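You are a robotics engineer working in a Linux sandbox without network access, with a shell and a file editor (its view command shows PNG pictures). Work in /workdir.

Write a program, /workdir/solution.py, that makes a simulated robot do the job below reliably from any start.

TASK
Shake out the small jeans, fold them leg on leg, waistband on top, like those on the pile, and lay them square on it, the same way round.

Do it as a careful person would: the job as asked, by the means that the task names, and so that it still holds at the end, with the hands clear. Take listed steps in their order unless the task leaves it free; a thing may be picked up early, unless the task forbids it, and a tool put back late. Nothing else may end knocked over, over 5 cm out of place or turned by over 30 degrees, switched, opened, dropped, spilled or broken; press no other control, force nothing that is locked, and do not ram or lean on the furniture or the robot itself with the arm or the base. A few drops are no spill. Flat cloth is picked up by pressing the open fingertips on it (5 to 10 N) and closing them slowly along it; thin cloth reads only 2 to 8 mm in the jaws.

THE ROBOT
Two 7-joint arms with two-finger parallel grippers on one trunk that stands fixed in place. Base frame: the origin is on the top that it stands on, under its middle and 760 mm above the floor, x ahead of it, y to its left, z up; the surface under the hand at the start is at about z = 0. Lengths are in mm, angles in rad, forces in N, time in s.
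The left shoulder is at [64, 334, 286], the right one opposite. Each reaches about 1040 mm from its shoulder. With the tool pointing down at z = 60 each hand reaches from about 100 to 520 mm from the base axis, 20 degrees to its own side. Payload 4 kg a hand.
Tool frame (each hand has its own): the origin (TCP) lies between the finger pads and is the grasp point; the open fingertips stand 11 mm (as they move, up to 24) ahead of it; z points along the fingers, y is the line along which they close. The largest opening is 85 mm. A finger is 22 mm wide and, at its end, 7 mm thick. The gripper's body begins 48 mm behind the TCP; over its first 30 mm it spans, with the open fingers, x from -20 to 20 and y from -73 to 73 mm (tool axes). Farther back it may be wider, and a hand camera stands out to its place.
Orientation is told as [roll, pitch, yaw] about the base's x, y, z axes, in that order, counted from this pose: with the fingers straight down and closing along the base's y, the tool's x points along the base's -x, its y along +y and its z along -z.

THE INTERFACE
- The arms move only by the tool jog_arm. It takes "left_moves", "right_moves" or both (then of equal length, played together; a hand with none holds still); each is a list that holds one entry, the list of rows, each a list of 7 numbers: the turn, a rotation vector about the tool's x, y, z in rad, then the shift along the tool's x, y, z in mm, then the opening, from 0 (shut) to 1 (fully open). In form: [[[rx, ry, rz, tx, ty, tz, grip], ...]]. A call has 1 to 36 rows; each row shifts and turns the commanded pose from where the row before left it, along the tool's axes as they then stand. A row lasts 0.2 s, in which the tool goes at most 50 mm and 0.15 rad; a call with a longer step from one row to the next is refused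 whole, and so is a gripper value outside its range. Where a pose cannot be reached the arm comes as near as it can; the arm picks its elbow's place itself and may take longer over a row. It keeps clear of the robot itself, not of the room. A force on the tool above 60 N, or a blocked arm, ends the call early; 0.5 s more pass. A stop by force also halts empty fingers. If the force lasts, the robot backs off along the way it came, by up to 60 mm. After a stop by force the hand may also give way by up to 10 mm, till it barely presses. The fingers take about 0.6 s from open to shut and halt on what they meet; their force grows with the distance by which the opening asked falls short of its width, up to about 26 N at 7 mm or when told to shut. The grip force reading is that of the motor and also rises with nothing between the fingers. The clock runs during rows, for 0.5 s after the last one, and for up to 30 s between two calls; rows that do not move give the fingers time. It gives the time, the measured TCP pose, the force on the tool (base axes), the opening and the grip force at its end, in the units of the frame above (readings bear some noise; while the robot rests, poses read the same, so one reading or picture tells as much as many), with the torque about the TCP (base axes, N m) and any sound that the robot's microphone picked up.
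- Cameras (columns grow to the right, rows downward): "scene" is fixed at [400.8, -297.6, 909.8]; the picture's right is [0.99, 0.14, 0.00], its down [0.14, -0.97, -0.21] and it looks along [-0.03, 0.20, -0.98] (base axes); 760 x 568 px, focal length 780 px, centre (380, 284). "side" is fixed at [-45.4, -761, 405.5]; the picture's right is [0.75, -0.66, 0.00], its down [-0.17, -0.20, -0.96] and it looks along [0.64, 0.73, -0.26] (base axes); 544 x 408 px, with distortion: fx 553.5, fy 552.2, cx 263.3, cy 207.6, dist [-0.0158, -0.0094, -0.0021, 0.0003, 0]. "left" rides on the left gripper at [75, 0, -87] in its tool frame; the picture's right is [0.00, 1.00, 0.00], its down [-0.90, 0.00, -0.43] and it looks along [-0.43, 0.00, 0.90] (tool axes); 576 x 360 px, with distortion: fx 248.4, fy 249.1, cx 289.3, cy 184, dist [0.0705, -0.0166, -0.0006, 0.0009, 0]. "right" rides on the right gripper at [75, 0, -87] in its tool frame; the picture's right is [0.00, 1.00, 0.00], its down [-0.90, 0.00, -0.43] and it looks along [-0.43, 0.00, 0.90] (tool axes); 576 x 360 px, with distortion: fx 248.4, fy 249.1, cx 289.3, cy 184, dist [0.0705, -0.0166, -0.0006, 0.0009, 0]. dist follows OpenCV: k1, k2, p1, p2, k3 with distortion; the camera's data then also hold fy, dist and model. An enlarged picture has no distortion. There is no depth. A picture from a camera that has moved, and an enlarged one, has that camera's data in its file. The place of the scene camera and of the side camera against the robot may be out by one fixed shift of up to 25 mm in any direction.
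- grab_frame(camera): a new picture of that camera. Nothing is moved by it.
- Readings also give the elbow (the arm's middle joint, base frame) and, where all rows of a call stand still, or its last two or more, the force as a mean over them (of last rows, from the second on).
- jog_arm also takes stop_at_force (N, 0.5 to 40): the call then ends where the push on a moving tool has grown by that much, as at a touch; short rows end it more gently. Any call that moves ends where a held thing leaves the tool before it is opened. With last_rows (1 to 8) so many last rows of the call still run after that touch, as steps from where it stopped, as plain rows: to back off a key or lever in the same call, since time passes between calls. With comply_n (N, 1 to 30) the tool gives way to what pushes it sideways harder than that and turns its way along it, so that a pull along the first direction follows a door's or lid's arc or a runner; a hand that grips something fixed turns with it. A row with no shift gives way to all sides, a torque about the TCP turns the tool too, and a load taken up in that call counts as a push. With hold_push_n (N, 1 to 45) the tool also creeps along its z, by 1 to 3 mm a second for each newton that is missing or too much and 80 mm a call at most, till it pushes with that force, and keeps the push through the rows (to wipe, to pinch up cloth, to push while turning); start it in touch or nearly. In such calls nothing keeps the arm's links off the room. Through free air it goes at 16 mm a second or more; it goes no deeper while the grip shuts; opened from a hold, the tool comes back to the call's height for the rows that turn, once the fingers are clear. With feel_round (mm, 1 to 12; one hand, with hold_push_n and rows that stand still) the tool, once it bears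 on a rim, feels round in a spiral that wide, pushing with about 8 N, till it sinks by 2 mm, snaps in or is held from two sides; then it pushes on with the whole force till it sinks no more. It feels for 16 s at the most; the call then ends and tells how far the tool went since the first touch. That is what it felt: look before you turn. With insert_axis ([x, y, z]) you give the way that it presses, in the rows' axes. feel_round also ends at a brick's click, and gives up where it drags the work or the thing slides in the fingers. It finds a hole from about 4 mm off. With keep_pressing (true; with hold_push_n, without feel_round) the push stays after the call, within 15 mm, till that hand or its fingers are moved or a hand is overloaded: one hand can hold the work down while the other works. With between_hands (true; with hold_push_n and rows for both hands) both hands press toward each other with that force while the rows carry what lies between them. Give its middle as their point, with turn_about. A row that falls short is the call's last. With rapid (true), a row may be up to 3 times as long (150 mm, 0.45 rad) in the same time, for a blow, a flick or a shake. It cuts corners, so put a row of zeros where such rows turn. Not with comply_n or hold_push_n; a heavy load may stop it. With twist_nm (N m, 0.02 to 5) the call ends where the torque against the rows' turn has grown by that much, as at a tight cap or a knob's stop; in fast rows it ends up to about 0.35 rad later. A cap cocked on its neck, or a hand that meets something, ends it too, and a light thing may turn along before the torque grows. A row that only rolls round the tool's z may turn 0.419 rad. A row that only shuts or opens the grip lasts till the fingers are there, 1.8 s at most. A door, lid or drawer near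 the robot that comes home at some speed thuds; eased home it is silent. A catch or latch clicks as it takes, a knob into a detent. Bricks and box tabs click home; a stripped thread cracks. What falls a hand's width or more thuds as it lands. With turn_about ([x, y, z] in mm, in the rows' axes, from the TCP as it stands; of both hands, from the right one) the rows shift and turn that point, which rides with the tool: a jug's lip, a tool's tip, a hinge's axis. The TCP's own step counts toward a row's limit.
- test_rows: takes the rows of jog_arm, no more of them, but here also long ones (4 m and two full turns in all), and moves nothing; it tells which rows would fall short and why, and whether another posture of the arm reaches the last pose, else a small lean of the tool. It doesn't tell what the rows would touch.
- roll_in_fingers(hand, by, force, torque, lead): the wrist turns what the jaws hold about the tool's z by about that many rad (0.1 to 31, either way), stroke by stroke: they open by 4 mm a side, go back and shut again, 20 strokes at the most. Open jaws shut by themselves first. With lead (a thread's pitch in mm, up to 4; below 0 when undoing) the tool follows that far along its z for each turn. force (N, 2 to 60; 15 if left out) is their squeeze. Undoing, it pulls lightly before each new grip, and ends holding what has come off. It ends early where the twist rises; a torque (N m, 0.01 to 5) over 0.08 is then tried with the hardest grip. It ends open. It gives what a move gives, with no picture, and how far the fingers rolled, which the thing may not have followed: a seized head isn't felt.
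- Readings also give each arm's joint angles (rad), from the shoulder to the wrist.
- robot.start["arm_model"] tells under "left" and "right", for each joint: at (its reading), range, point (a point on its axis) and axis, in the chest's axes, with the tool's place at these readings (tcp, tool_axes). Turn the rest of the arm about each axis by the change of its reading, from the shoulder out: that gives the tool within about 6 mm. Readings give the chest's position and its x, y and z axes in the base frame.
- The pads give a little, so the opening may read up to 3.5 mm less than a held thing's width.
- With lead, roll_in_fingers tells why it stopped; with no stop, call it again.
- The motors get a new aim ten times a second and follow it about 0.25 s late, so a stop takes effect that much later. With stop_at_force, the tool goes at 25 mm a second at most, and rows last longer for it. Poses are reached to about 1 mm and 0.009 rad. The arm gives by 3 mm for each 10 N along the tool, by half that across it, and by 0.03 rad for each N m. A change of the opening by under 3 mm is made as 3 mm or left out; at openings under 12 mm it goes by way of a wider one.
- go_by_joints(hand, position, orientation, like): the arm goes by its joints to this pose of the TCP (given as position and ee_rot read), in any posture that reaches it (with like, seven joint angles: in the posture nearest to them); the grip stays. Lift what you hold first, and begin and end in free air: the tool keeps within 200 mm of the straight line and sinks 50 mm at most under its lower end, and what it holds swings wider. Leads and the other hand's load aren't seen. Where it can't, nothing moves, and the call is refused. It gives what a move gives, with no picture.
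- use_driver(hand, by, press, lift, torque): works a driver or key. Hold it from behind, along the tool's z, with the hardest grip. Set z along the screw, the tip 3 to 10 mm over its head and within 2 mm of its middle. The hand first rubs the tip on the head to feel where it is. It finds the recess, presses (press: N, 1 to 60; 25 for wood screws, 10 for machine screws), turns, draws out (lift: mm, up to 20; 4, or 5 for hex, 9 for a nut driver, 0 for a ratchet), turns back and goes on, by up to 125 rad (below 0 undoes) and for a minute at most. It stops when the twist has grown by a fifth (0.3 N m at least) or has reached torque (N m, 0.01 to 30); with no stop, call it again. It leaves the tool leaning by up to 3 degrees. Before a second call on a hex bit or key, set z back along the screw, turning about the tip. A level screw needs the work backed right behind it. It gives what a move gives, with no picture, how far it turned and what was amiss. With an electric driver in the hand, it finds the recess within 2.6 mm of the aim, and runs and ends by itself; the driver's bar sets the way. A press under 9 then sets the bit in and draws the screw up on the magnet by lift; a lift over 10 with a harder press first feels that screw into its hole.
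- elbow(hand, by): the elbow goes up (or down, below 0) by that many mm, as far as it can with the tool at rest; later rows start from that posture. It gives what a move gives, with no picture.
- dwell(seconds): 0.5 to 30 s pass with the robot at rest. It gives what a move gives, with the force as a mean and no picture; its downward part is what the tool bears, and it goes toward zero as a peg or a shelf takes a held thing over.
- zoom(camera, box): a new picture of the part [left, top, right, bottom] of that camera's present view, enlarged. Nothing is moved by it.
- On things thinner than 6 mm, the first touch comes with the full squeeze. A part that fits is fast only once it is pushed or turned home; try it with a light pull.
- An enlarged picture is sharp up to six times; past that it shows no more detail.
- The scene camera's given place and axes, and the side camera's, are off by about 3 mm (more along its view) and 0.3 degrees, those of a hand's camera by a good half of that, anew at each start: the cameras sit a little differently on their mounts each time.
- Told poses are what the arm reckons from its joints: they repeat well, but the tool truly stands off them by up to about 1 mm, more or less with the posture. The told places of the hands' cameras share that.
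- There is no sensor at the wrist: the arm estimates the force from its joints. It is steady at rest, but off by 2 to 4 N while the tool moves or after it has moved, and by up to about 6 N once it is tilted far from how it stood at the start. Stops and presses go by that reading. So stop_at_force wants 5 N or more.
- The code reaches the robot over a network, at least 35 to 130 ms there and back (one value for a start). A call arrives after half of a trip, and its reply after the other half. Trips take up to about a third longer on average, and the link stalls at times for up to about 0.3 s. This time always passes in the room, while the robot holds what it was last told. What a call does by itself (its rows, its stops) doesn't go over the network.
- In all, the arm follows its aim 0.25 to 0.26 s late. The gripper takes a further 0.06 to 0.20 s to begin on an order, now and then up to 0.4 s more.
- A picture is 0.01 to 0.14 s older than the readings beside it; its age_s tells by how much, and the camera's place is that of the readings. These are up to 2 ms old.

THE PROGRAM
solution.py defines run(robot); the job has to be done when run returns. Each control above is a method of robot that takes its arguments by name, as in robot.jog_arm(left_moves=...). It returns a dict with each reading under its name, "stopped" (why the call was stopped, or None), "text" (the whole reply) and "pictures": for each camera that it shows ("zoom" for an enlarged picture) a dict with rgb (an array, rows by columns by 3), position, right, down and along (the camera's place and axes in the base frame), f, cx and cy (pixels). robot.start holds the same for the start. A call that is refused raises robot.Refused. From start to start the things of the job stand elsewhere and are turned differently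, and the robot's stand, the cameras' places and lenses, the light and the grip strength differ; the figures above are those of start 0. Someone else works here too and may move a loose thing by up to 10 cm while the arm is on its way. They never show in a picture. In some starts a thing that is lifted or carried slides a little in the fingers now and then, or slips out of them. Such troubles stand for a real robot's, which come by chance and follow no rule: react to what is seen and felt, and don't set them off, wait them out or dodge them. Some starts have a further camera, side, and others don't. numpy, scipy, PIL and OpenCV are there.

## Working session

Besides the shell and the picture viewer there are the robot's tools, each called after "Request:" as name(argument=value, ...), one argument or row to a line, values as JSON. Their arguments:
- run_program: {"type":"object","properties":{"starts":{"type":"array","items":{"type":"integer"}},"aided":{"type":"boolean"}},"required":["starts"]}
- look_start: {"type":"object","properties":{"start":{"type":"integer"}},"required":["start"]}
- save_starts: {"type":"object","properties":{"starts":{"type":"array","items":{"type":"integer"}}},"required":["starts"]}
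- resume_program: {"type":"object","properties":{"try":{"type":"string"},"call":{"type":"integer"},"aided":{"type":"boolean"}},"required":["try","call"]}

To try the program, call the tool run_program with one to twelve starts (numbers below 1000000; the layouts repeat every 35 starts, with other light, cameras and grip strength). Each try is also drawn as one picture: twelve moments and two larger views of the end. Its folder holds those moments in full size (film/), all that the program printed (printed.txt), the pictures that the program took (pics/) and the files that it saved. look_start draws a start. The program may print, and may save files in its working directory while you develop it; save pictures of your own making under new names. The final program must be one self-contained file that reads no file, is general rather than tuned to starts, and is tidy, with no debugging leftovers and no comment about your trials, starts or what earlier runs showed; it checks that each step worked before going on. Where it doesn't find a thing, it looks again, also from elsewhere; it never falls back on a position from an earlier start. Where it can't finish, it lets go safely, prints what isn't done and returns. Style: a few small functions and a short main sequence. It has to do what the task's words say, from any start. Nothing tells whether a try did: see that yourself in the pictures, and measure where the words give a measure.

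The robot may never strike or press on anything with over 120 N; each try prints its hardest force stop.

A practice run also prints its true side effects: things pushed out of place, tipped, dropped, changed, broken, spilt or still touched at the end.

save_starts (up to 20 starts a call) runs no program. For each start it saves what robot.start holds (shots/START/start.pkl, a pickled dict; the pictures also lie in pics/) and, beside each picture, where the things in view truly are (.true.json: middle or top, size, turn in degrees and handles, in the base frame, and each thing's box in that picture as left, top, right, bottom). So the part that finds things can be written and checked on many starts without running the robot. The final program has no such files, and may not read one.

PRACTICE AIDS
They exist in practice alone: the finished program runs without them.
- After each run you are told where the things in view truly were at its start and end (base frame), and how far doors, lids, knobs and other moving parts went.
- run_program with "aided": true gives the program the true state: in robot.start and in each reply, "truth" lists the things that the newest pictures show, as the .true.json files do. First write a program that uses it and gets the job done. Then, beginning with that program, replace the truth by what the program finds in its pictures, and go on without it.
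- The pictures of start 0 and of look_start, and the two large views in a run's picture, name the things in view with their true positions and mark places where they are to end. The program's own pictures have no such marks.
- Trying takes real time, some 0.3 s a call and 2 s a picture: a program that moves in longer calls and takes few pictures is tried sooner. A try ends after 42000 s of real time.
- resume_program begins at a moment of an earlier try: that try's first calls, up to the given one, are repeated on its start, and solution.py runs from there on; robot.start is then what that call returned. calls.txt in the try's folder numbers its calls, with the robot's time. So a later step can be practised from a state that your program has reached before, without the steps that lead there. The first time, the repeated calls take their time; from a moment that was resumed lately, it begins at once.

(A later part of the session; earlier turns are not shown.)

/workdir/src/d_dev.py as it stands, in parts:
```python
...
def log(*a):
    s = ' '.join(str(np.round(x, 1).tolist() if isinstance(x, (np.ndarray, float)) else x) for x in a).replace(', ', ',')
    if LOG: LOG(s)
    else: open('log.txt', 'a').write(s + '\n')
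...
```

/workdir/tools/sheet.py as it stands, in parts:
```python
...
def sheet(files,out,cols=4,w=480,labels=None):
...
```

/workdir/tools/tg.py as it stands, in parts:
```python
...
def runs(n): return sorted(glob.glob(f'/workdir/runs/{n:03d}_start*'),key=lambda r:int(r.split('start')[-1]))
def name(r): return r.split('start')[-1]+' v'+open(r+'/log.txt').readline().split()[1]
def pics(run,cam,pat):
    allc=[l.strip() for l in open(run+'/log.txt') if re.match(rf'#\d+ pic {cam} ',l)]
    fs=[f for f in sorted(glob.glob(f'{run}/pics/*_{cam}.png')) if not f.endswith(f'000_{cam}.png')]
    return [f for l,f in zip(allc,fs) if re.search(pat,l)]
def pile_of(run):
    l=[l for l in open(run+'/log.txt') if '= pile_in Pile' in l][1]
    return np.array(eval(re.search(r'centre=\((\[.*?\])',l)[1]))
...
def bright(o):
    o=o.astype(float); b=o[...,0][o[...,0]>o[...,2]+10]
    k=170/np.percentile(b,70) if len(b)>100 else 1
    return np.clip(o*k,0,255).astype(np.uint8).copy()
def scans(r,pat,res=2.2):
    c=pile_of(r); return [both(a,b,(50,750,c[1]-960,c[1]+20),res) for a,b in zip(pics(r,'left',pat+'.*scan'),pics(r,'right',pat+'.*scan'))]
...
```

View /workdir/viz/a.png

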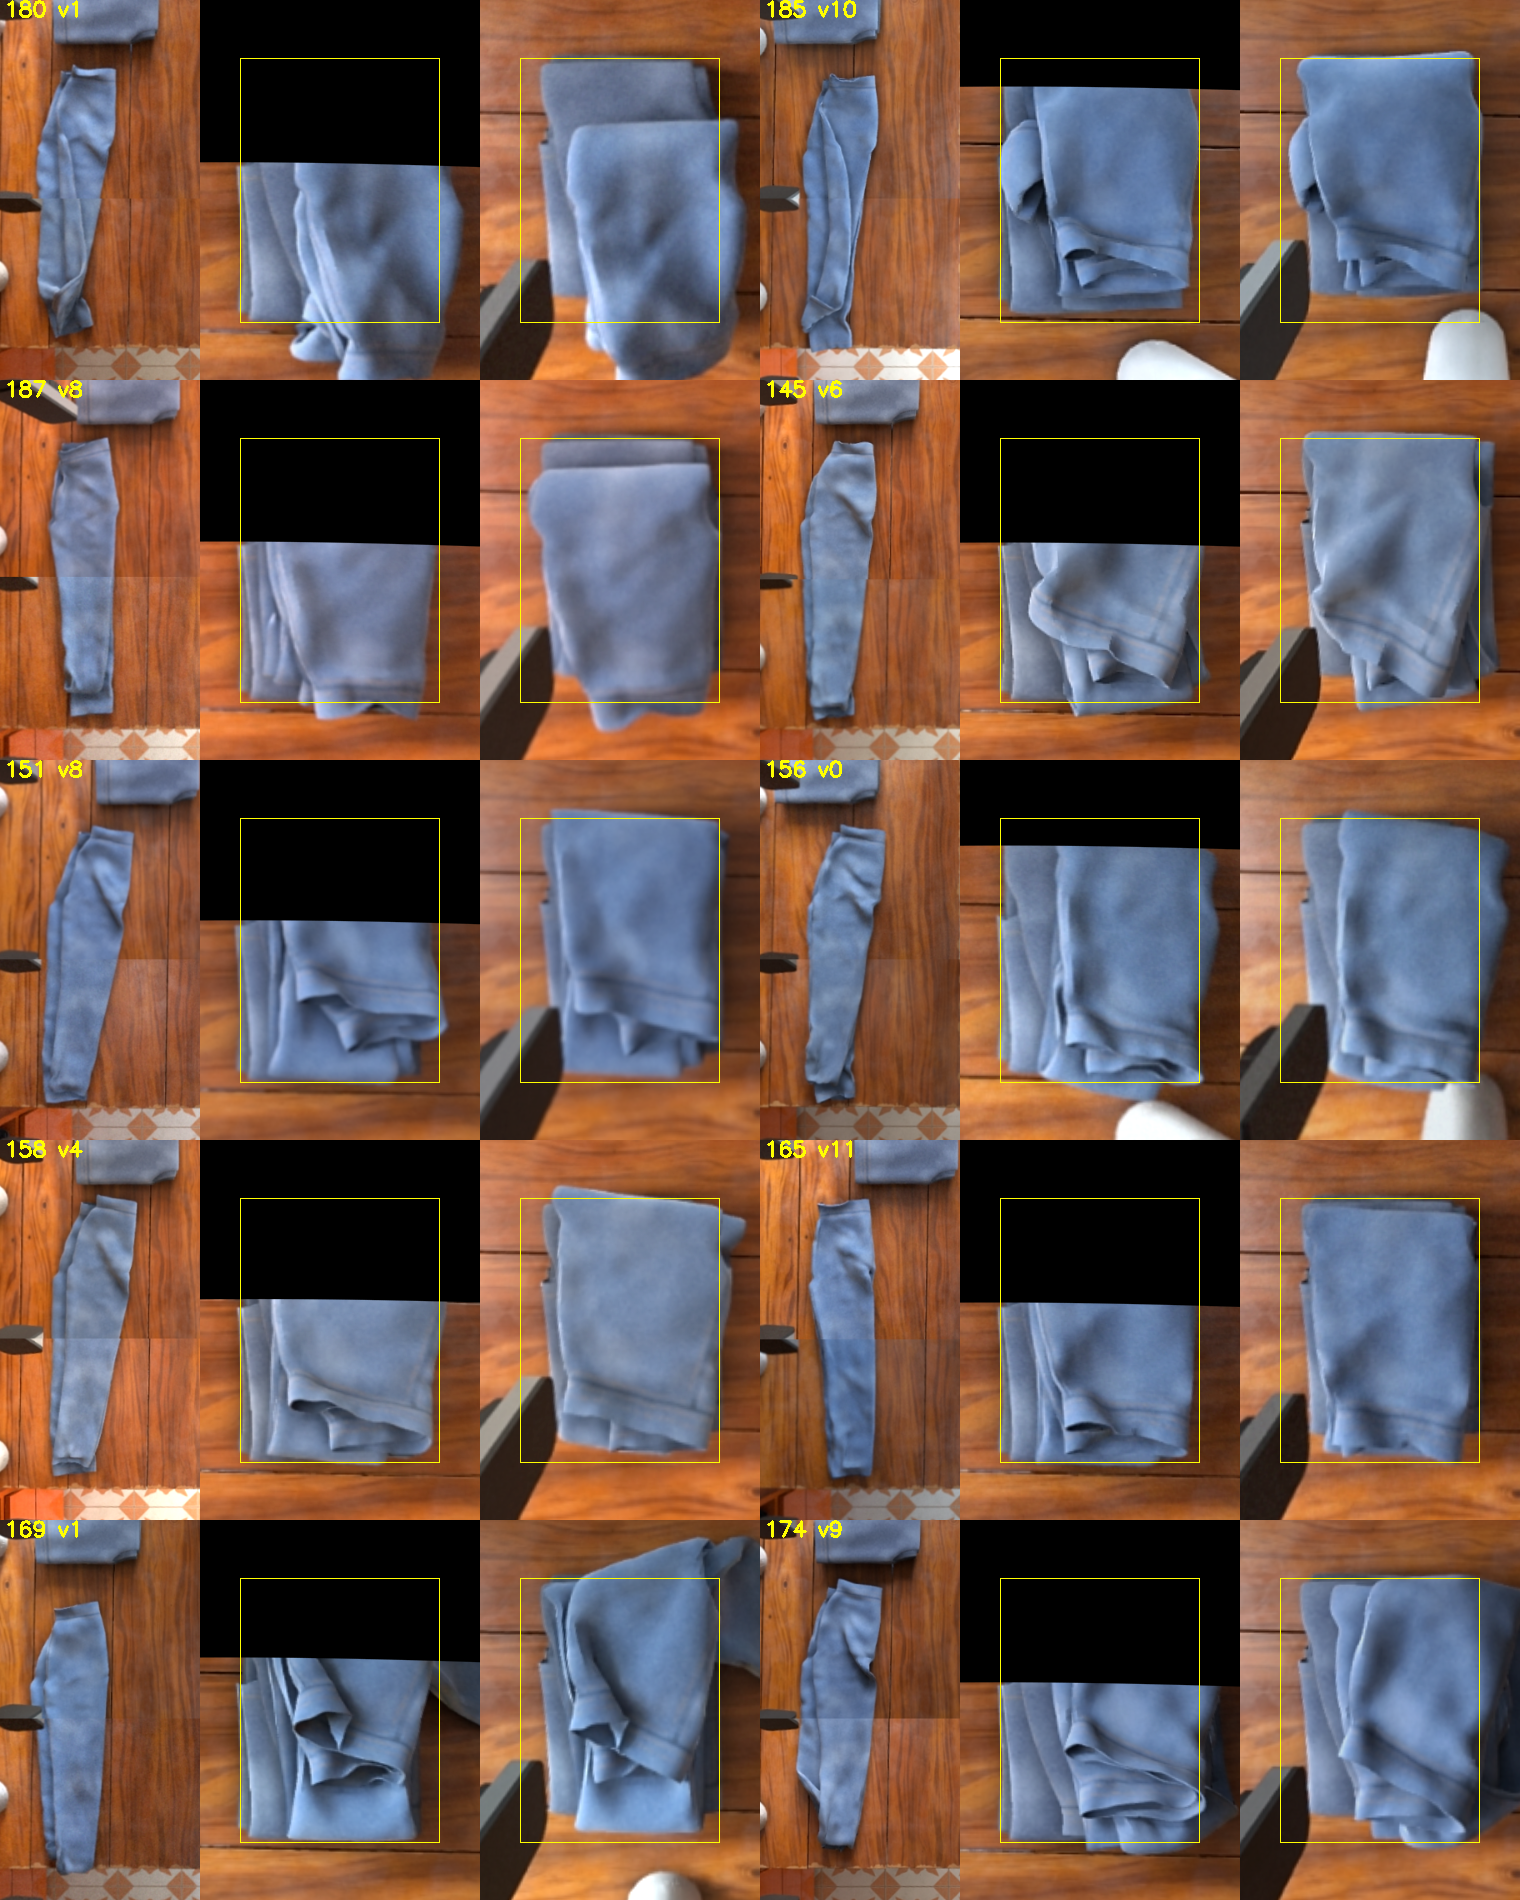

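```bash
cd /workdir; for r in runs/01[345]_start*; do grep -h "lift_strip.move\|= left_behind" $r/log.txt | sed -E 's/ F\[[^]]*\] L\[[^]]*\] Y-?[0-9]+ E\[[^]]*\] q\[[^]]*\]//g' | sed "s|^|${r##*start} |" | cut -c1-150; done; cat /tmp/s14.py; for r in runs/015_start{151,158,165,156}; do grep "^    T" $r/log.txt | tail -7 | cut -c1-200; echo; done
```

```text
140 #109 [287.2/7305] lift_strip.move s0 l:[363,-194,200] w8.5 r:[353,-430,208] w6.0 
140 #111 [289.2/7407] lift_strip.move s0 l:[371,-41,21] w8.5 r:[347,-580,23] w6.0 
140 #125 [309.4/7841] lift_strip.move s0 l:[363,-209,204] w10.3 r:[353,-421,206] w8.1 
140 #128 [311.5/7920] lift_strip.move s0 l:[372,-59,21] w10.3 r:[347,-571,20] w8.1 
140 #142 [333.6/8363] lift_strip.move s0 l:[364,-218,207] w10.3 r:[356,-406,205] w8.1 
140 #145 [335.8/8446] lift_strip.move s0 l:[372,-71,25] w10.3 r:[349,-557,20] w8.1 
141 #110 [288.6/7019] lift_strip.move s0 l:[339,36,207] w9.9 r:[304,-204,208] w7.5 
142 #98 [232.3/6070] lift_strip.move s0 l:[318,78,204] w8.0 r:[290,-159,210] w7.1 
143 #98 [255.5/6927] lift_strip.move s0 l:[323,51,204] w6.5 r:[293,-197,206] w8.8 
144 #98 [275.0/7101] lift_strip.move s0 l:[322,0,204] w8.4 r:[288,-255,206] w8.7 
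153 #99 [273.9/7020] lift_strip.move s0 l:[311,37,205] w7.6 r:[290,-209,209] w9.2 
161 #104 [269.0/6421] lift_strip.move s0 l:[340,-51,203] w6.7 r:[345,-296,204] w9.1 
167 #99 [267.5/6619] lift_strip.move s0 l:[322,41,203] w9.7 r:[283,-201,206] w7.6 
172 #99 [265.9/6995] lift_strip.move s0 l:[351,-5,206] w10.0 r:[319,-230,205] w7.6 
180 #102 [257.2/6134] lift_strip.move s0 l:[320,-7,203] w7.1 r:[297,-234,206] w9.2 
180    = left_behind np.False_
185 #140 [305.7/7207] lift_strip.move s0 l:[314,25,204] w8.3 r:[285,-252,203] w8.8 
185    = left_behind np.False_
187 #136 [319.8/8050] lift_strip.move s0 l:[322,-294,204] w6.3 r:[330,-539,211] w8.0 
187    = left_behind np.False_
145 #145 [377.6/8977] lift_strip.move s0 l:[322,-6,206] w9.6 r:[297,-269,209] w8.4 
145    = left_behind np.False_
151 #105 [266.1/6602] lift_strip.move s0 l:[343,40,206] w6.0 r:[288,-244,208] w8.0 
151    = left_behind np.False_
156 #105 [248.8/5854] lift_strip.move s0 l:[332,38,203] w8.4 r:[300,-240,211] w5.2 
156    = left_behind np.False_
158 #117 [284.2/6533] lift_strip.move s0 l:[354,101,205] w10.5 r:[308,-158,208] w10.0 
158    = left_behind np.False_
165 #112 [264.8/6604] lift_strip.move s0 l:[324,-146,206] w8.0 r:[324,-414,206] w9.4 
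165    = left_behind np.False_
169 #104 [245.8/5921] lift_strip.move s0 l:[296,-39,206] w7.1 r:[282,-306,209] w6.9 
169    = left_behind np.False_
174 #115 [284.7/6509] lift_strip.move s0 l:[332,44,204] w13.9 r:[307,-204,209] w6.4 
174    = left_behind np.False_
import sys; sys.path.insert(0,'/workdir/tools')
from tg import *
G={'__name__':'s'}; exec(open('/workdir/src/a_arms.py').read()+open('/workdir/src/b_vision.py').read(),G)
ims=[];lab=[]
for N in map(int,sys.argv[1:]):
  for r in runs(N):
    L=open(r+'/log.txt').read()
    S=list(re.finditer(r'= find_strip Strip\(waist=\((\[.*?\])\),hem=\((\[.*?\])[^=]*=[^=]*?pic right lift_strip\n',L))
    for f,m in zip(pics(r,'right',' lift_strip$'),S):
        p=load(f); w,h=np.array(eval(m[1])),np.array(eval(m[2])); way=G['toward'](w,h)
        pl=G['grid'](h,-way,np.arange(20.,141,10),np.arange(-50.,51,10))
        im=bright(cv2.imread(f)); A=np.array([p['right'],p['down'],p['along']]); l=(G['raised'](pl.reshape(-1,2),4)-p['position'])@A.T
        px=cv2.projectPoints(l,np.zeros(3),np.zeros(3),*G['lens'](p))[0][:,0]
        for u,v in px: cv2.circle(im,(int(u),int(v)),1,(0,255,255),-1)
        d=G['sample'](p,G['denim'](p),pl,4); seen=G['sample'](p,cv2.fillPoly(np.ones((360,576),np.uint8),[G['FINGERS']],0),pl,4)
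        ims.append(im); lab.append(name(r)+f' {d.sum()}/{seen.sum()}')
sheet(ims,'/workdir/viz/a.png',4,480,lab)
    T {'centre': [476,399,70],'corners': [[354,334,66],[586,307,63],[613,492,76],[351,485,73]],'top_z': 117,'own_corners': [[557,433,75],[531,421,75],[377,407,92],[422,453,100]],'lies_open': 0.21,'nec
    T {'centre': [476,399,70],'corners': [[354,334,66],[586,307,63],[612,492,76],[351,485,73]],'top_z': 117,'own_corners': [[557,433,75],[531,421,75],[377,407,92],[422,453,100]],'lies_open': 0.21,'nec
    T {'centre': [477,399,71],'corners': [[354,334,66],[601,318,72],[614,492,74],[351,485,73]],'top_z': 116,'own_corners': [[558,432,74],[532,420,77],[381,407,97],[422,455,100]],'lies_open': 0.22,'nec
    T {'centre': [476,399,70],'corners': [[353,334,65],[599,318,74],[612,492,76],[351,485,73]],'top_z': 111,'own_corners': [[557,432,75],[531,421,77],[375,409,93],[421,452,97]],'lies_open': 0.22,'neck
    T {'centre': [476,399,71],'corners': [[353,334,65],[601,318,72],[614,492,74],[351,485,73]],'top_z': 113,'own_corners': [[558,432,74],[532,420,77],[375,409,93],[421,454,100]],'lies_open': 0.22,'nec
    T {'centre': [477,398,70],'corners': [[353,334,65],[602,317,67],[616,491,72],[351,485,73]],'top_z': 112,'own_corners': [[559,432,70],[533,420,76],[376,409,93],[423,454,99]],'lies_open': 0.22,'neck
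    T {'centre': [484,398,69],'corners': [[354,334,66],[610,316,67],[624,491,61],[353,485,75]],'top_z': 111,'own_corners': [[562,433,70],[535,419,76],[393,402,91],[445,454,100]],'lies_open': 0.22,'nec

    T {'centre': [420,447,70],'corners': [[300,387,72],[531,339,65],[568,536,71],[302,538,57]],'top_z': 115,'own_corners': [[486,471,73],[487,494,69],[305,476,93],[349,517,99]],'lies_open': 0.22,'neck
    T {'centre': [419,447,69],'corners': [[303,382,87],[530,339,69],[566,536,73],[302,538,56]],'top_z': 114,'own_corners': [[485,471,74],[486,494,70],[302,477,85],[350,515,99]],'lies_open': 0.22,'neck
    T {'centre': [419,447,69],'corners': [[302,382,86],[530,339,69],[566,536,73],[302,538,56]],'top_z': 112,'own_corners': [[485,471,74],[486,494,70],[302,477,86],[349,516,98]],'lies_open': 0.22,'neck
    T {'centre': [420,447,69],'corners': [[303,381,87],[532,339,65],[568,536,71],[302,538,57]],'top_z': 112,'own_corners': [[487,471,73],[487,494,69],[304,476,90],[349,517,99]],'lies_open': 0.22,'neck
    T {'centre': [420,447,69],'corners': [[299,387,71],[532,339,63],[570,536,68],[302,538,57]],'top_z': 113,'own_corners': [[487,472,72],[487,494,69],[305,476,90],[350,517,99]],'lies_open': 0.22,'neck
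    T {'centre': [420,447,69],'corners': [[299,387,71],[532,339,63],[570,536,68],[302,538,57]],'top_z': 113,'own_corners': [[487,472,72],[487,494,69],[305,476,90],[350,517,99]],'lies_open': 0.22,'neck
    T {'centre': [423,447,69],'corners': [[300,386,72],[536,339,60],[575,535,63],[302,538,57]],'top_z': 111,'own_corners': [[489,473,72],[487,495,68],[311,473,89],[360,519,97]],'lies_open': 0.22,'neck

    T {'centre': [470,203,73],'corners': [[346,278,69],[352,136,74],[593,121,67],[602,289,79]],'top_z': 126,'own_corners': [[496,230,90],[525,237,89],[367,248,95],[399,240,121]],'lies_open': 0.19,'nec
    T {'centre': [469,203,71],'corners': [[346,277,68],[351,136,73],[592,122,69],[601,288,80]],'top_z': 117,'own_corners': [[497,229,75],[525,235,82],[366,250,90],[394,244,114]],'lies_open': 0.19,'nec
    T {'centre': [470,203,72],'corners': [[351,136,73],[593,121,67],[603,289,78],[346,277,69]],'top_z': 124,'own_corners': [[497,229,86],[527,237,86],[367,249,93],[395,248,117]],'lies_open': 0.19,'nec
    T {'centre': [460,204,72],'corners': [[342,278,62],[345,133,87],[575,121,78],[589,289,78]],'top_z': 116,'own_corners': [[480,229,85],[509,239,84],[352,252,80],[364,246,112]],'lies_open': 0.19,'nec
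    T {'centre': [463,203,72],'corners': [[343,278,63],[347,137,91],[583,122,77],[594,289,72]],'top_z': 122,'own_corners': [[487,229,87],[515,239,85],[351,251,89],[376,248,117]],'lies_open': 0.19,'nec
    T {'centre': [464,204,72],'corners': [[343,278,64],[348,136,68],[586,123,74],[597,289,66]],'top_z': 121,'own_corners': [[489,230,87],[516,240,83],[353,251,90],[379,248,116]],'lies_open': 0.2,'neck
    T {'centre': [471,204,71],'corners': [[348,136,69],[596,122,65],[610,289,67],[343,278,64]],'top_z': 120,'own_corners': [[503,230,86],[527,237,80],[371,250,90],[403,255,114]],'lies_open': 0.2,'neck

    T {'centre': [259,383,68],'corners': [[144,321,94],[378,283,58],[411,453,70],[149,475,63]],'top_z': 112,'own_corners': [[285,389,75],[281,416,71],[152,430,84],[187,447,103]],'lies_open': 0.22,'nec
    T {'centre': [259,383,68],'corners': [[143,321,94],[378,283,58],[411,453,70],[149,475,63]],'top_z': 111,'own_corners': [[285,389,75],[281,416,71],[152,430,83],[187,447,103]],'lies_open': 0.22,'nec
    T {'centre': [259,383,68],'corners': [[144,320,95],[379,284,56],[412,453,69],[149,475,63]],'top_z': 111,'own_corners': [[286,389,78],[282,416,75],[153,428,89],[183,447,103]],'lies_open': 0.22,'nec
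    T {'centre': [259,383,68],'corners': [[145,320,95],[379,284,53],[415,452,65],[149,475,63]],'top_z': 112,'own_corners': [[286,389,78],[283,416,75],[153,428,89],[184,446,103]],'lies_open': 0.22,'nec
    T {'centre': [259,383,68],'corners': [[145,320,95],[379,284,53],[415,452,65],[149,475,63]],'top_z': 111,'own_corners': [[286,389,78],[283,416,75],[153,428,89],[184,446,103]],'lies_open': 0.22,'nec
    T {'centre': [259,383,68],'corners': [[145,320,95],[379,284,53],[415,452,65],[149,475,63]],'top_z': 112,'own_corners': [[286,389,78],[283,416,75],[153,428,89],[184,446,103]],'lies_open': 0.22,'nec
    T {'centre': [262,384,68],'corners': [[121,353,54],[382,285,50],[423,452,70],[149,475,64]],'top_z': 113,'own_corners': [[288,390,77],[283,416,75],[156,428,91],[197,455,101]],'lies_open': 0.22,'nec
```

```bash
cd /workdir; for s in 158 162 165 151; do echo == $s; grep -h "fold_legs\|>>>\|find_fold" runs/015_start$s/log.txt | grep -v " pic \|scan.swing" | sed -E 's/ E\[[^]]*\] q\[[^]]*\]//g' | cut -c1-230 | head -24; done
```

```text
== 158
   = find_fold {'left':(([602.60,207.42]),([287.81,262.93])),'right':(([552.15,-375.09]),([239.34,-319.75]))}
#85 [218.1/5119] fold_legs.pinch.touch.move s0 l:[597,208,116] w44.3 F[-1,0,1] L[0,0] Y-100 r:[546,-373,114] w44.0 F[1,0,0] L[0,0] Y80 
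#86 [220.0/5157] fold_legs.pinch.touch.move s0 l:[598,208,6] w44.3 F[-1,-1,1] L[0,0] Y-100 r:[547,-374,6] w44.0 F[1,0,1] L[0,0] Y80 
#87 [221.4/5198] fold_legs.pinch.touch.rest s0 l:[598,208,3] w44.8 F[-2,0,6] L[0,0] Y-100 r:[548,-374,4] w44.3 F[0,-1,6] L[0,0] Y80 
#88 [228.6/5446] fold_legs.pinch s0 l:[582,210,5] w5.7 F[1,0,7] L[0,0] Y-100 r:[531,-371,7] w4.3 F[3,0,8] L[0,0] Y80 
#89 [229.6/5488] fold_legs.move s0 l:[580,212,38] w0.0 F[-1,-1,1] L[0,0] Y-100 r:[530,-370,41] w2.7 F[-1,0,0] L[0,0] Y80 stopped in row 1 (left hand): the held thing left the tool; the commanded pose is now the 
>>> Pinching again: the jeans slipped from a hand
#90 [230.9/5541] fold_legs.release s0 l:[580,211,35] w50.5 F[-2,-1,1] L[0,0] Y-100 r:[529,-370,39] w50.5 F[0,0,0] L[0,0] Y80 
#91 [232.2/5547] fold_legs.release.lift_clear.move s0 l:[580,211,138] w85.3 F[-1,0,1] L[0,0] Y-100 r:[529,-370,142] w85.3 F[1,0,0] L[0,0] Y80 
   = find_fold {'left':(([602.83,206.73]),([288.38,262.18])),'right':(([559.84,-375.06]),([237.51,-318.98]))}
#96 [245.1/5594] fold_legs.pinch.touch.move s0 l:[598,206,115] w44.3 F[-2,-1,1] L[0,0] Y-100 r:[554,-373,113] w44.3 F[0,0,0] L[0,0] Y80 
#97 [246.3/5614] fold_legs.pinch.touch.move s0 l:[598,208,7] w44.3 F[-2,-1,1] L[0,0] Y-100 r:[555,-375,6] w44.3 F[0,-1,1] L[0,0] Y80 
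#98 [247.6/5667] fold_legs.pinch.touch.rest s0 l:[598,207,2] w44.8 F[-3,0,5] L[0,0] Y-100 r:[556,-374,3] w44.8 F[-1,0,7] L[0,0] Y80 
#99 [254.8/5926] fold_legs.pinch s0 l:[582,209,4] w2.7 F[-1,-1,7] L[0,0] Y-100 r:[539,-371,6] w5.1 F[2,0,7] L[0,0] Y80 
#100 [255.6/5954] fold_legs.move s0 l:[578,211,38] w2.4 F[-1,-2,0] L[0,0] Y-100 r:[536,-371,39] w4.3 F[0,-1,0] L[0,0] Y80 
#101 [258.7/6056] fold_legs.move s0 l:[311,259,18] w2.7 F[-1,-1,1] L[-7,2] Y-100 r:[260,-323,18] w4.3 F[0,1,1] L[-12,-1] Y80 
#104 [259.8/6093] fold_legs.stroke_out s0 l:[311,259,18] w13.5 F[-2,0,1] L[-7,2] Y-100 r:[260,-323,19] w13.5 F[0,0,1] L[-12,-1] Y80 
#105 [261.2/6131] fold_legs.stroke_out.move s0 l:[271,266,19] w39.7 F[-1,0,2] L[-10,3] Y-100 r:[219,-316,22] w40.5 F[1,1,1] L[-19,-1] Y80 
#106 [262.4/6152] fold_legs.stroke_out.lift_clear.move s0 l:[269,267,120] w85.3 F[-1,1,-1] L[-10,3] Y-100 r:[216,-317,123] w85.3 F[1,0,-1] L[-19,-1] Y80 
>>> INSPECT the jeans stick out over the pile by 28 mm
>>> Done: the jeans lie folded on the pile.
== 162
   = find_fold {'left':(([550.56,109.19]),([234.85,164.86])),'right':(([532.78,-455.01]),([230.68,-399.60]))}
#83 [229.6/5480] fold_legs.pinch.touch.move s0 l:[545,111,116] w43.9 F[0,1,2] L[0,0] Y-100 r:[526,-455,114] w43.9 F[0,1,0] L[0,0] Y-101 
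#84 [230.9/5500] fold_legs.pinch.touch.move s0 l:[545,110,5] w43.9 F[0,0,2] L[0,0] Y-100 r:[528,-455,7] w43.9 F[0,1,0] L[0,0] Y-101 
#85 [232.3/5556] fold_legs.pinch.touch.rest s0 l:[546,110,3] w44.5 F[0,1,6] L[0,0] Y-100 r:[528,-455,3] w44.7 F[-1,1,6] L[0,0] Y-101 
#86 [239.5/5842] fold_legs.pinch s0 l:[529,112,5] w8.3 F[0,0,7] L[0,0] Y-100 r:[512,-451,6] w8.1 F[0,0,7] L[0,0] Y-101 
#87 [240.4/5870] fold_legs.move s0 l:[528,113,41] w0.0 F[0,1,1] L[0,0] Y-100 r:[510,-451,41] w7.3 F[1,1,0] L[0,0] Y-101 stopped in row 1 (left hand): the held thing left the tool; the commanded pose is now the 
>>> Pinching again: the jeans slipped from a hand
#88 [241.7/5895] fold_legs.release s0 l:[527,113,38] w49.7 F[-1,1,1] L[0,0] Y-100 r:[510,-451,38] w49.9 F[1,0,0] L[0,0] Y-101 
#89 [243.6/5901] fold_legs.release.lift_clear.move s0 l:[527,113,140] w85.3 F[0,1,1] L[0,0] Y-100 r:[510,-451,139] w85.3 F[-1,0,-1] L[0,0] Y-101 
   = find_fold {'left':(([542.42,122.08]),([232.49,154.66])),'right':(([534.34,-457.00]),([232.05,-424.48]))}
#94 [256.8/5947] fold_legs.pinch.touch.move s0 l:[537,121,116] w43.9 F[-1,2,1] L[0,0] Y-96 r:[530,-456,116] w43.9 F[-2,1,0] L[0,0] Y-96 
#95 [258.7/5980] fold_legs.pinch.touch.move s0 l:[538,123,6] w43.9 F[0,0,2] L[0,0] Y-96 r:[529,-456,7] w43.9 F[0,-1,0] L[0,0] Y-96 
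#96 [260.1/6013] fold_legs.pinch.touch.rest s0 l:[539,123,3] w44.5 F[0,0,6] L[0,0] Y-96 r:[530,-456,3] w44.5 F[-4,0,7] L[0,0] Y-96 
#97 [267.3/6256] fold_legs.pinch s0 l:[522,124,5] w7.5 F[2,-1,7] L[0,0] Y-96 r:[513,-454,5] w7.3 F[-1,0,7] L[0,0] Y-96 
#98 [268.4/6306] fold_legs.move s0 l:[519,124,40] w0.0 F[0,1,1] L[0,0] Y-97 r:[511,-454,39] w7.3 F[-1,1,-1] L[0,0] Y-96 stopped in row 1 (left hand): the held thing left the tool; the commanded pose is now the 
>>> Pinching again: the jeans slipped from a hand
#99 [270.4/6336] fold_legs.release s0 l:[520,124,37] w50.7 F[0,2,1] L[0,0] Y-96 r:[511,-454,35] w50.4 F[-1,2,1] L[0,0] Y-96 
#100 [272.3/6343] fold_legs.release.lift_clear.move s0 l:[519,124,139] w85.3 F[0,1,1] L[0,0] Y-96 r:[511,-455,138] w85.3 F[-2,1,0] L[0,0] Y-96 
   = find_fold {'left':(([542.42,120.08]),([230.51,152.87])),'right':(([540.10,-459.00]),([230.05,-426.22]))}
#105 [285.2/6395] fold_legs.pinch.touch.move s0 l:[537,122,116] w44.5 F[1,1,1] L[0,0] Y-96 r:[534,-458,114] w43.9 F[-2,1,0] L[0,0] Y-96 
#106 [287.1/6420] fold_legs.pinch.touch.move s0 l:[538,120,7] w44.5 F[1,2,2] L[0,0] Y-96 r:[535,-459,6] w43.9 F[-1,1,0] L[0,0] Y-96 
#107 [288.5/6448] fold_legs.pinch.touch.rest s0 l:[539,120,3] w44.7 F[0,2,5] L[0,0] Y-96 r:[536,-459,2] w44.7 F[-3,2,8] L[-1,0] Y-96 
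#108 [295.7/6650] fold_legs.pinch s0 l:[521,121,5] w8.1 F[2,0,8] L[0,0] Y-96 r:[519,-457,5] w3.9 F[0,1,7] L[0,0] Y-96 
#109 [296.7/6688] fold_legs.move s0 l:[520,122,39] w0.0 F[0,0,1] L[0,0] Y-96 r:[517,-457,39] w3.9 F[-2,2,-1] L[0,0] Y-96 stopped in row 1 (left hand): the held thing left the tool; the commanded pose is now the 
== 165
   = find_fold {'left':(([534.42,-35.91]),([246.24,-5.62])),'right':(([522.50,-627.00]),([279.20,-595.91]))}
#91 [224.5/5610] fold_legs.pinch.touch.move s0 l:[530,-35,117] w44.1 F[1,-3,3] L[0,0] Y-96 r:[517,-627,116] w44.1 F[-1,0,-1] L[0,0] Y-97 
#92 [226.4/5660] fold_legs.pinch.touch.move s0 l:[529,-36,6] w44.1 F[0,-3,2] L[0,0] Y-96 r:[517,-626,5] w44.1 F[-2,0,3] L[0,0] Y-97 
#93 [227.7/5707] fold_legs.pinch.touch.rest s0 l:[529,-37,3] w44.4 F[-2,-1,6] L[0,0] Y-96 r:[518,-627,4] w44.4 F[-2,1,6] L[0,0] Y-97 
#94 [234.9/5960] fold_legs.pinch s0 l:[510,-36,6] w3.5 F[-1,-3,7] L[0,0] Y-96 r:[501,-625,7] w7.3 F[3,0,7] L[0,0] Y-97 
#95 [236.9/6023] fold_legs.move s0 l:[511,-35,41] w3.5 F[0,-2,0] L[0,0] Y-96 r:[499,-624,41] w3.1 F[-1,0,0] L[0,0] Y-97 
#96 [239.5/6091] fold_legs.move s0 l:[268,-8,17] w3.5 F[1,-3,3] L[0,0] Y-96 r:[301,-599,18] w3.1 F[1,1,1] L[0,0] Y-97 
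#99 [240.7/6129] fold_legs.stroke_out s0 l:[268,-7,17] w13.6 F[1,-5,2] L[0,0] Y-96 r:[301,-599,18] w14.3 F[-1,0,0] L[0,0] Y-97 
#100 [242.2/6195] fold_legs.stroke_out.move s0 l:[228,-3,15] w39.9 F[1,-3,2] L[0,0] Y-96 r:[260,-594,17] w40.2 F[1,0,1] L[-1,1] Y-97 
#101 [243.3/6242] fold_legs.stroke_out.lift_clear.move s0 l:[227,-3,116] w84.7 F[0,-3,2] L[0,0] Y-96 r:[260,-594,117] w85.0 F[0,0,-1] L[-1,1] Y-97 
>>> Done: the jeans lie folded on the pile.
== 151
   = find_fold {'left':(([590.75,132.28]),([278.58,187.32])),'right':(([547.85,-445.06]),([222.70,-388.91]))}
#84 [220.2/5381] fold_legs.pinch.touch.move s0 l:[585,135,115] w44.4 F[2,2,1] L[0,0] Y-100 r:[542,-446,114] w43.5 F[1,1,-1] L[0,0] Y-100 
#85 [222.2/5411] fold_legs.pinch.touch.move s0 l:[586,133,6] w44.4 F[-1,2,2] L[0,0] Y-100 r:[543,-444,6] w43.5 F[-1,2,-3] L[0,0] Y-100 
#86 [223.6/5464] fold_legs.pinch.touch.rest s0 l:[586,133,2] w44.8 F[-1,2,7] L[0,0] Y-100 r:[544,-444,3] w44.4 F[0,4,9] L[0,0] Y-100 
#87 [230.8/5782] fold_legs.pinch s0 l:[569,134,5] w4.3 F[2,0,7] L[0,0] Y-100 r:[528,-441,6] w6.9 F[2,3,7] L[0,0] Y-100 
#88 [232.4/5831] fold_legs.move s0 l:[567,135,39] w2.4 F[0,0,2] L[0,0] Y-100 r:[525,-441,39] w5.6 F[1,3,-3] L[0,0] Y-100 
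#89 [235.5/5929] fold_legs.move s0 l:[300,183,20] w2.4 F[2,0,1] L[-5,3] Y-100 r:[244,-392,17] w5.2 F[0,2,-1] L[-13,4] Y-100 
#92 [236.8/5978] fold_legs.stroke_out s0 l:[300,183,20] w14.4 F[0,0,2] L[-5,3] Y-100 r:[244,-392,17] w14.4 F[-1,1,-1] L[-12,4] Y-100 
#93 [238.3/6023] fold_legs.stroke_out.move s0 l:[260,190,20] w39.6 F[2,0,2] L[-7,4] Y-100 r:[204,-385,22] w40.5 F[1,2,-1] L[-19,7] Y-100 
#94 [239.6/6047] fold_legs.stroke_out.lift_clear.move s0 l:[258,191,121] w85.3 F[0,1,1] L[-7,4] Y-100 r:[200,-385,123] w85.3 F[1,2,-2] L[-19,6] Y-100 
>>> Done: the jeans lie folded on the pile.
```

```bash
cd /workdir; grep "^    T" runs/015_start165/log.txt | tail -1; grep "^    T" runs/015_start151/log.txt | tail -1; cat > /tmp/s20.py <<'E'
import sys; sys.path.insert(0,'/workdir/tools')
from tg import *
rows=[]
for r in runs(int(sys.argv[1])):
    if not pics(r,'left','find_strip.*scan'): continue
    c=pile_of(r); L=open(r+'/log.txt').read().split('= find_strip')[0]
    m=re.findall(r'= find_fold (.*)',L)[-1]; ends=eval(m)
    n=len(re.findall(r'pic left \S*find_fold\S*scan',L))
    A=scans(r,'find_fold',1.25)[n-1]; B=scans(r,'find_strip',1.25)[0]
    for im in (A,B):
        for h in ends:
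            for p in ends[h]: cv2.circle(im,(int((c[1]+20-p[1])/1.25),int((750-p[0])/1.25)),3,(0,255,255),-1)
    row=np.hstack([A[90:460,90:],B[90:460,90:]]); cv2.putText(row,name(r),(4,16),0,.7,(0,255,255),2); rows.append(row)
cv2.imwrite('/workdir/viz/a.png',np.vstack(rows[:4])); cv2.imwrite('/workdir/viz/b.png',np.vstack(rows[4:]))
E
python3 /tmp/s20.py 15
```

```text
    T {'centre': [471,204,71],'corners': [[348,136,69],[596,122,65],[610,289,67],[343,278,64]],'top_z': 120,'own_corners': [[503,230,86],[527,237,80],[371,250,90],[403,255,114]],'lies_open': 0.2,'neck': [373,143,104]}
    T {'centre': [484,398,69],'corners': [[354,334,66],[610,316,67],[624,491,61],[353,485,75]],'top_z': 111,'own_corners': [[562,433,70],[535,419,76],[393,402,91],[445,454,100]],'lies_open': 0.22,'neck': [426,333,111]}
```

View /workdir/viz/a.png

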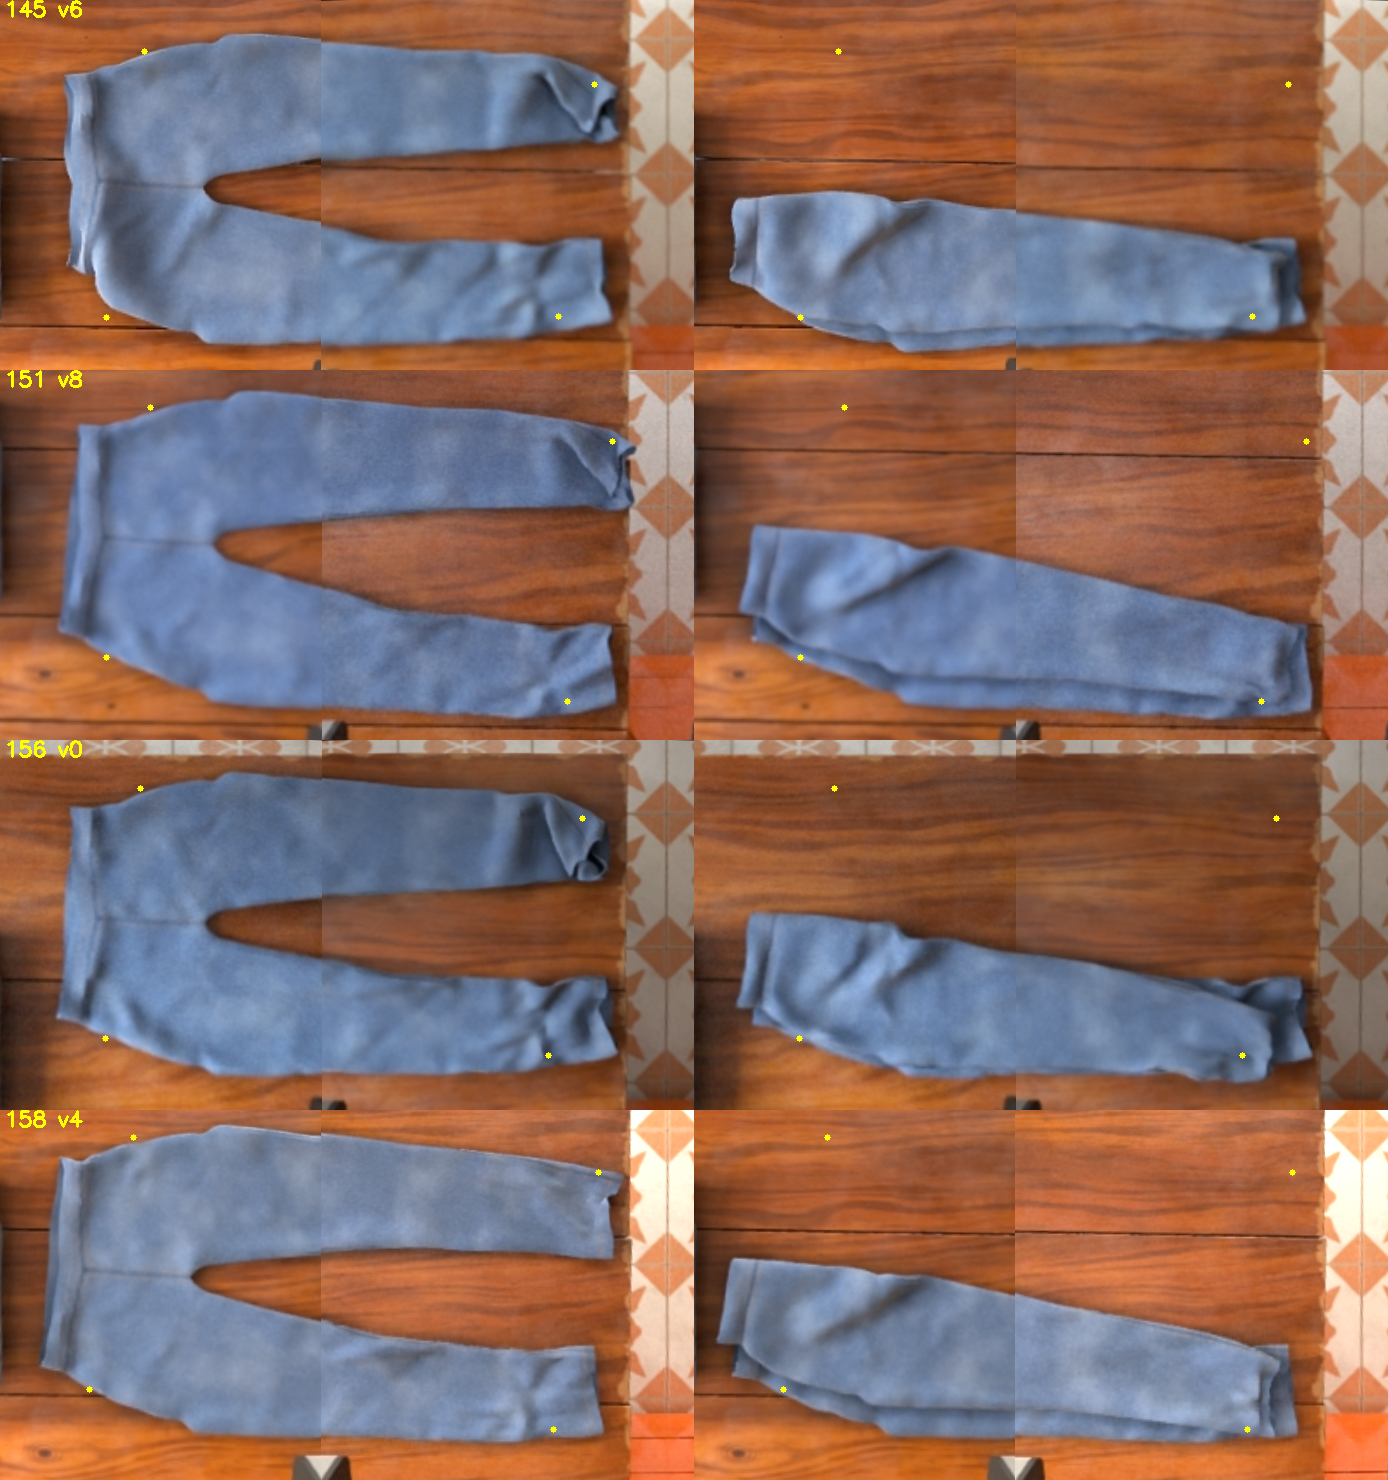

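View /workdir/viz/b.png

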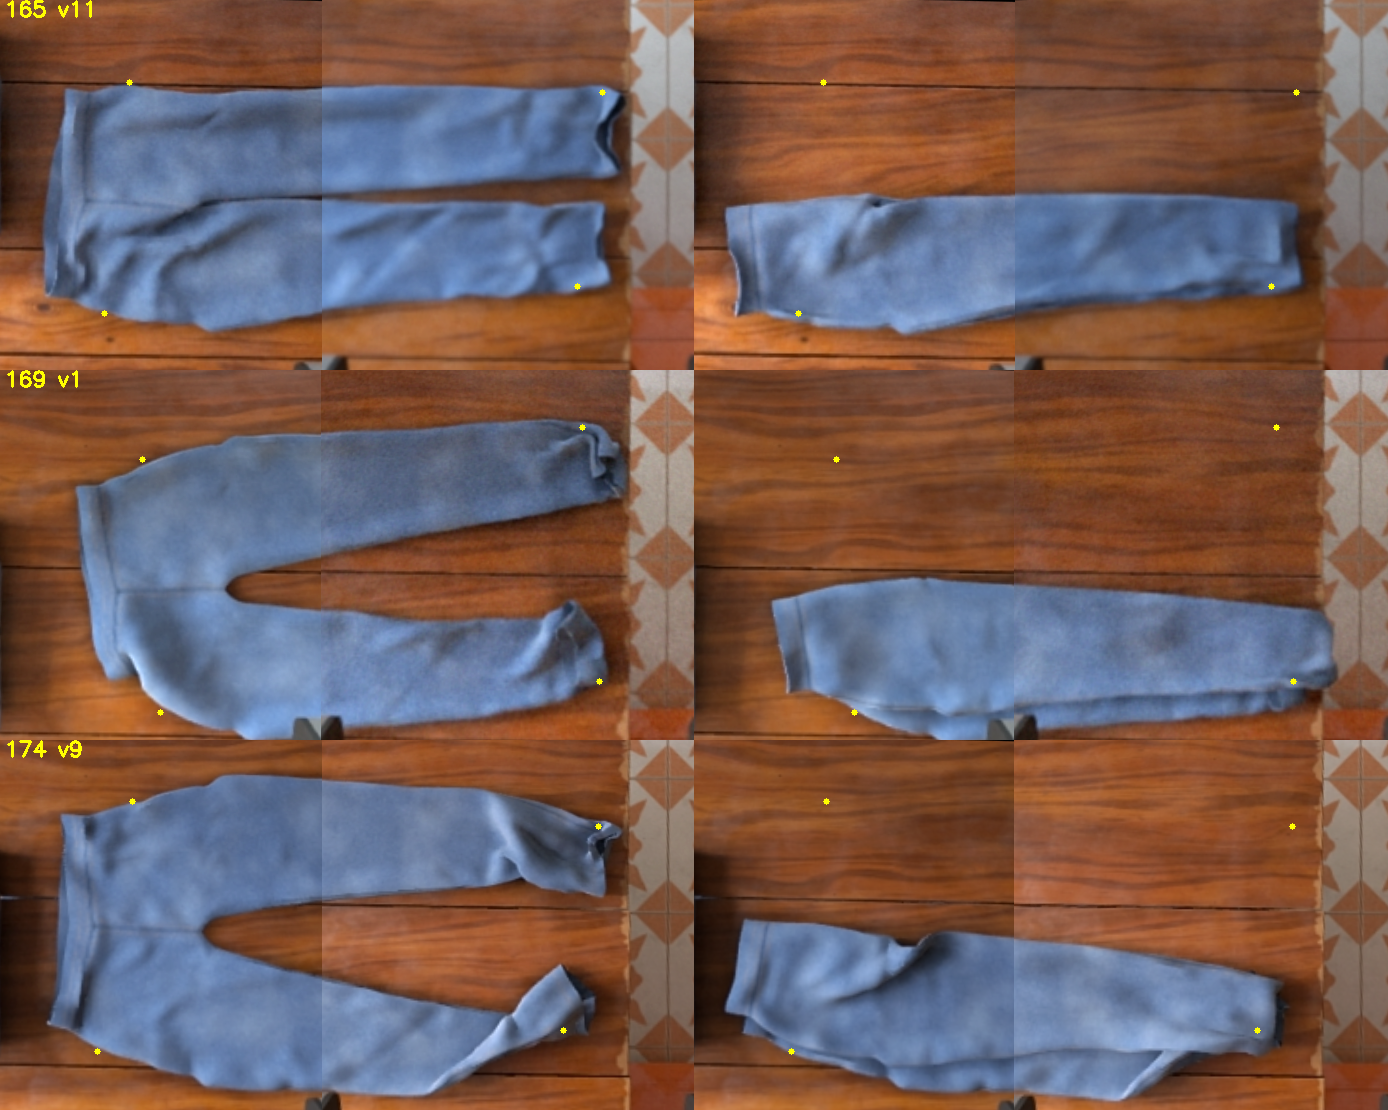

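```bash
cd /workdir; python3 /tmp/s14.py 14 15; cat > /tmp/s21.py <<'E'
import sys; sys.path.insert(0,'/workdir/tools')
from tg import *
ims=[];lab=[]
for N in (14,15):
  for r in runs(N):
    for f in pics(r,'left','lifted$'): ims.append(bright(cv2.imread(f))); lab.append(name(r))
sheet(ims,'/workdir/viz/b.png',4,400,lab)
E
python3 /tmp/s21.py
```

```text
(no output)
```

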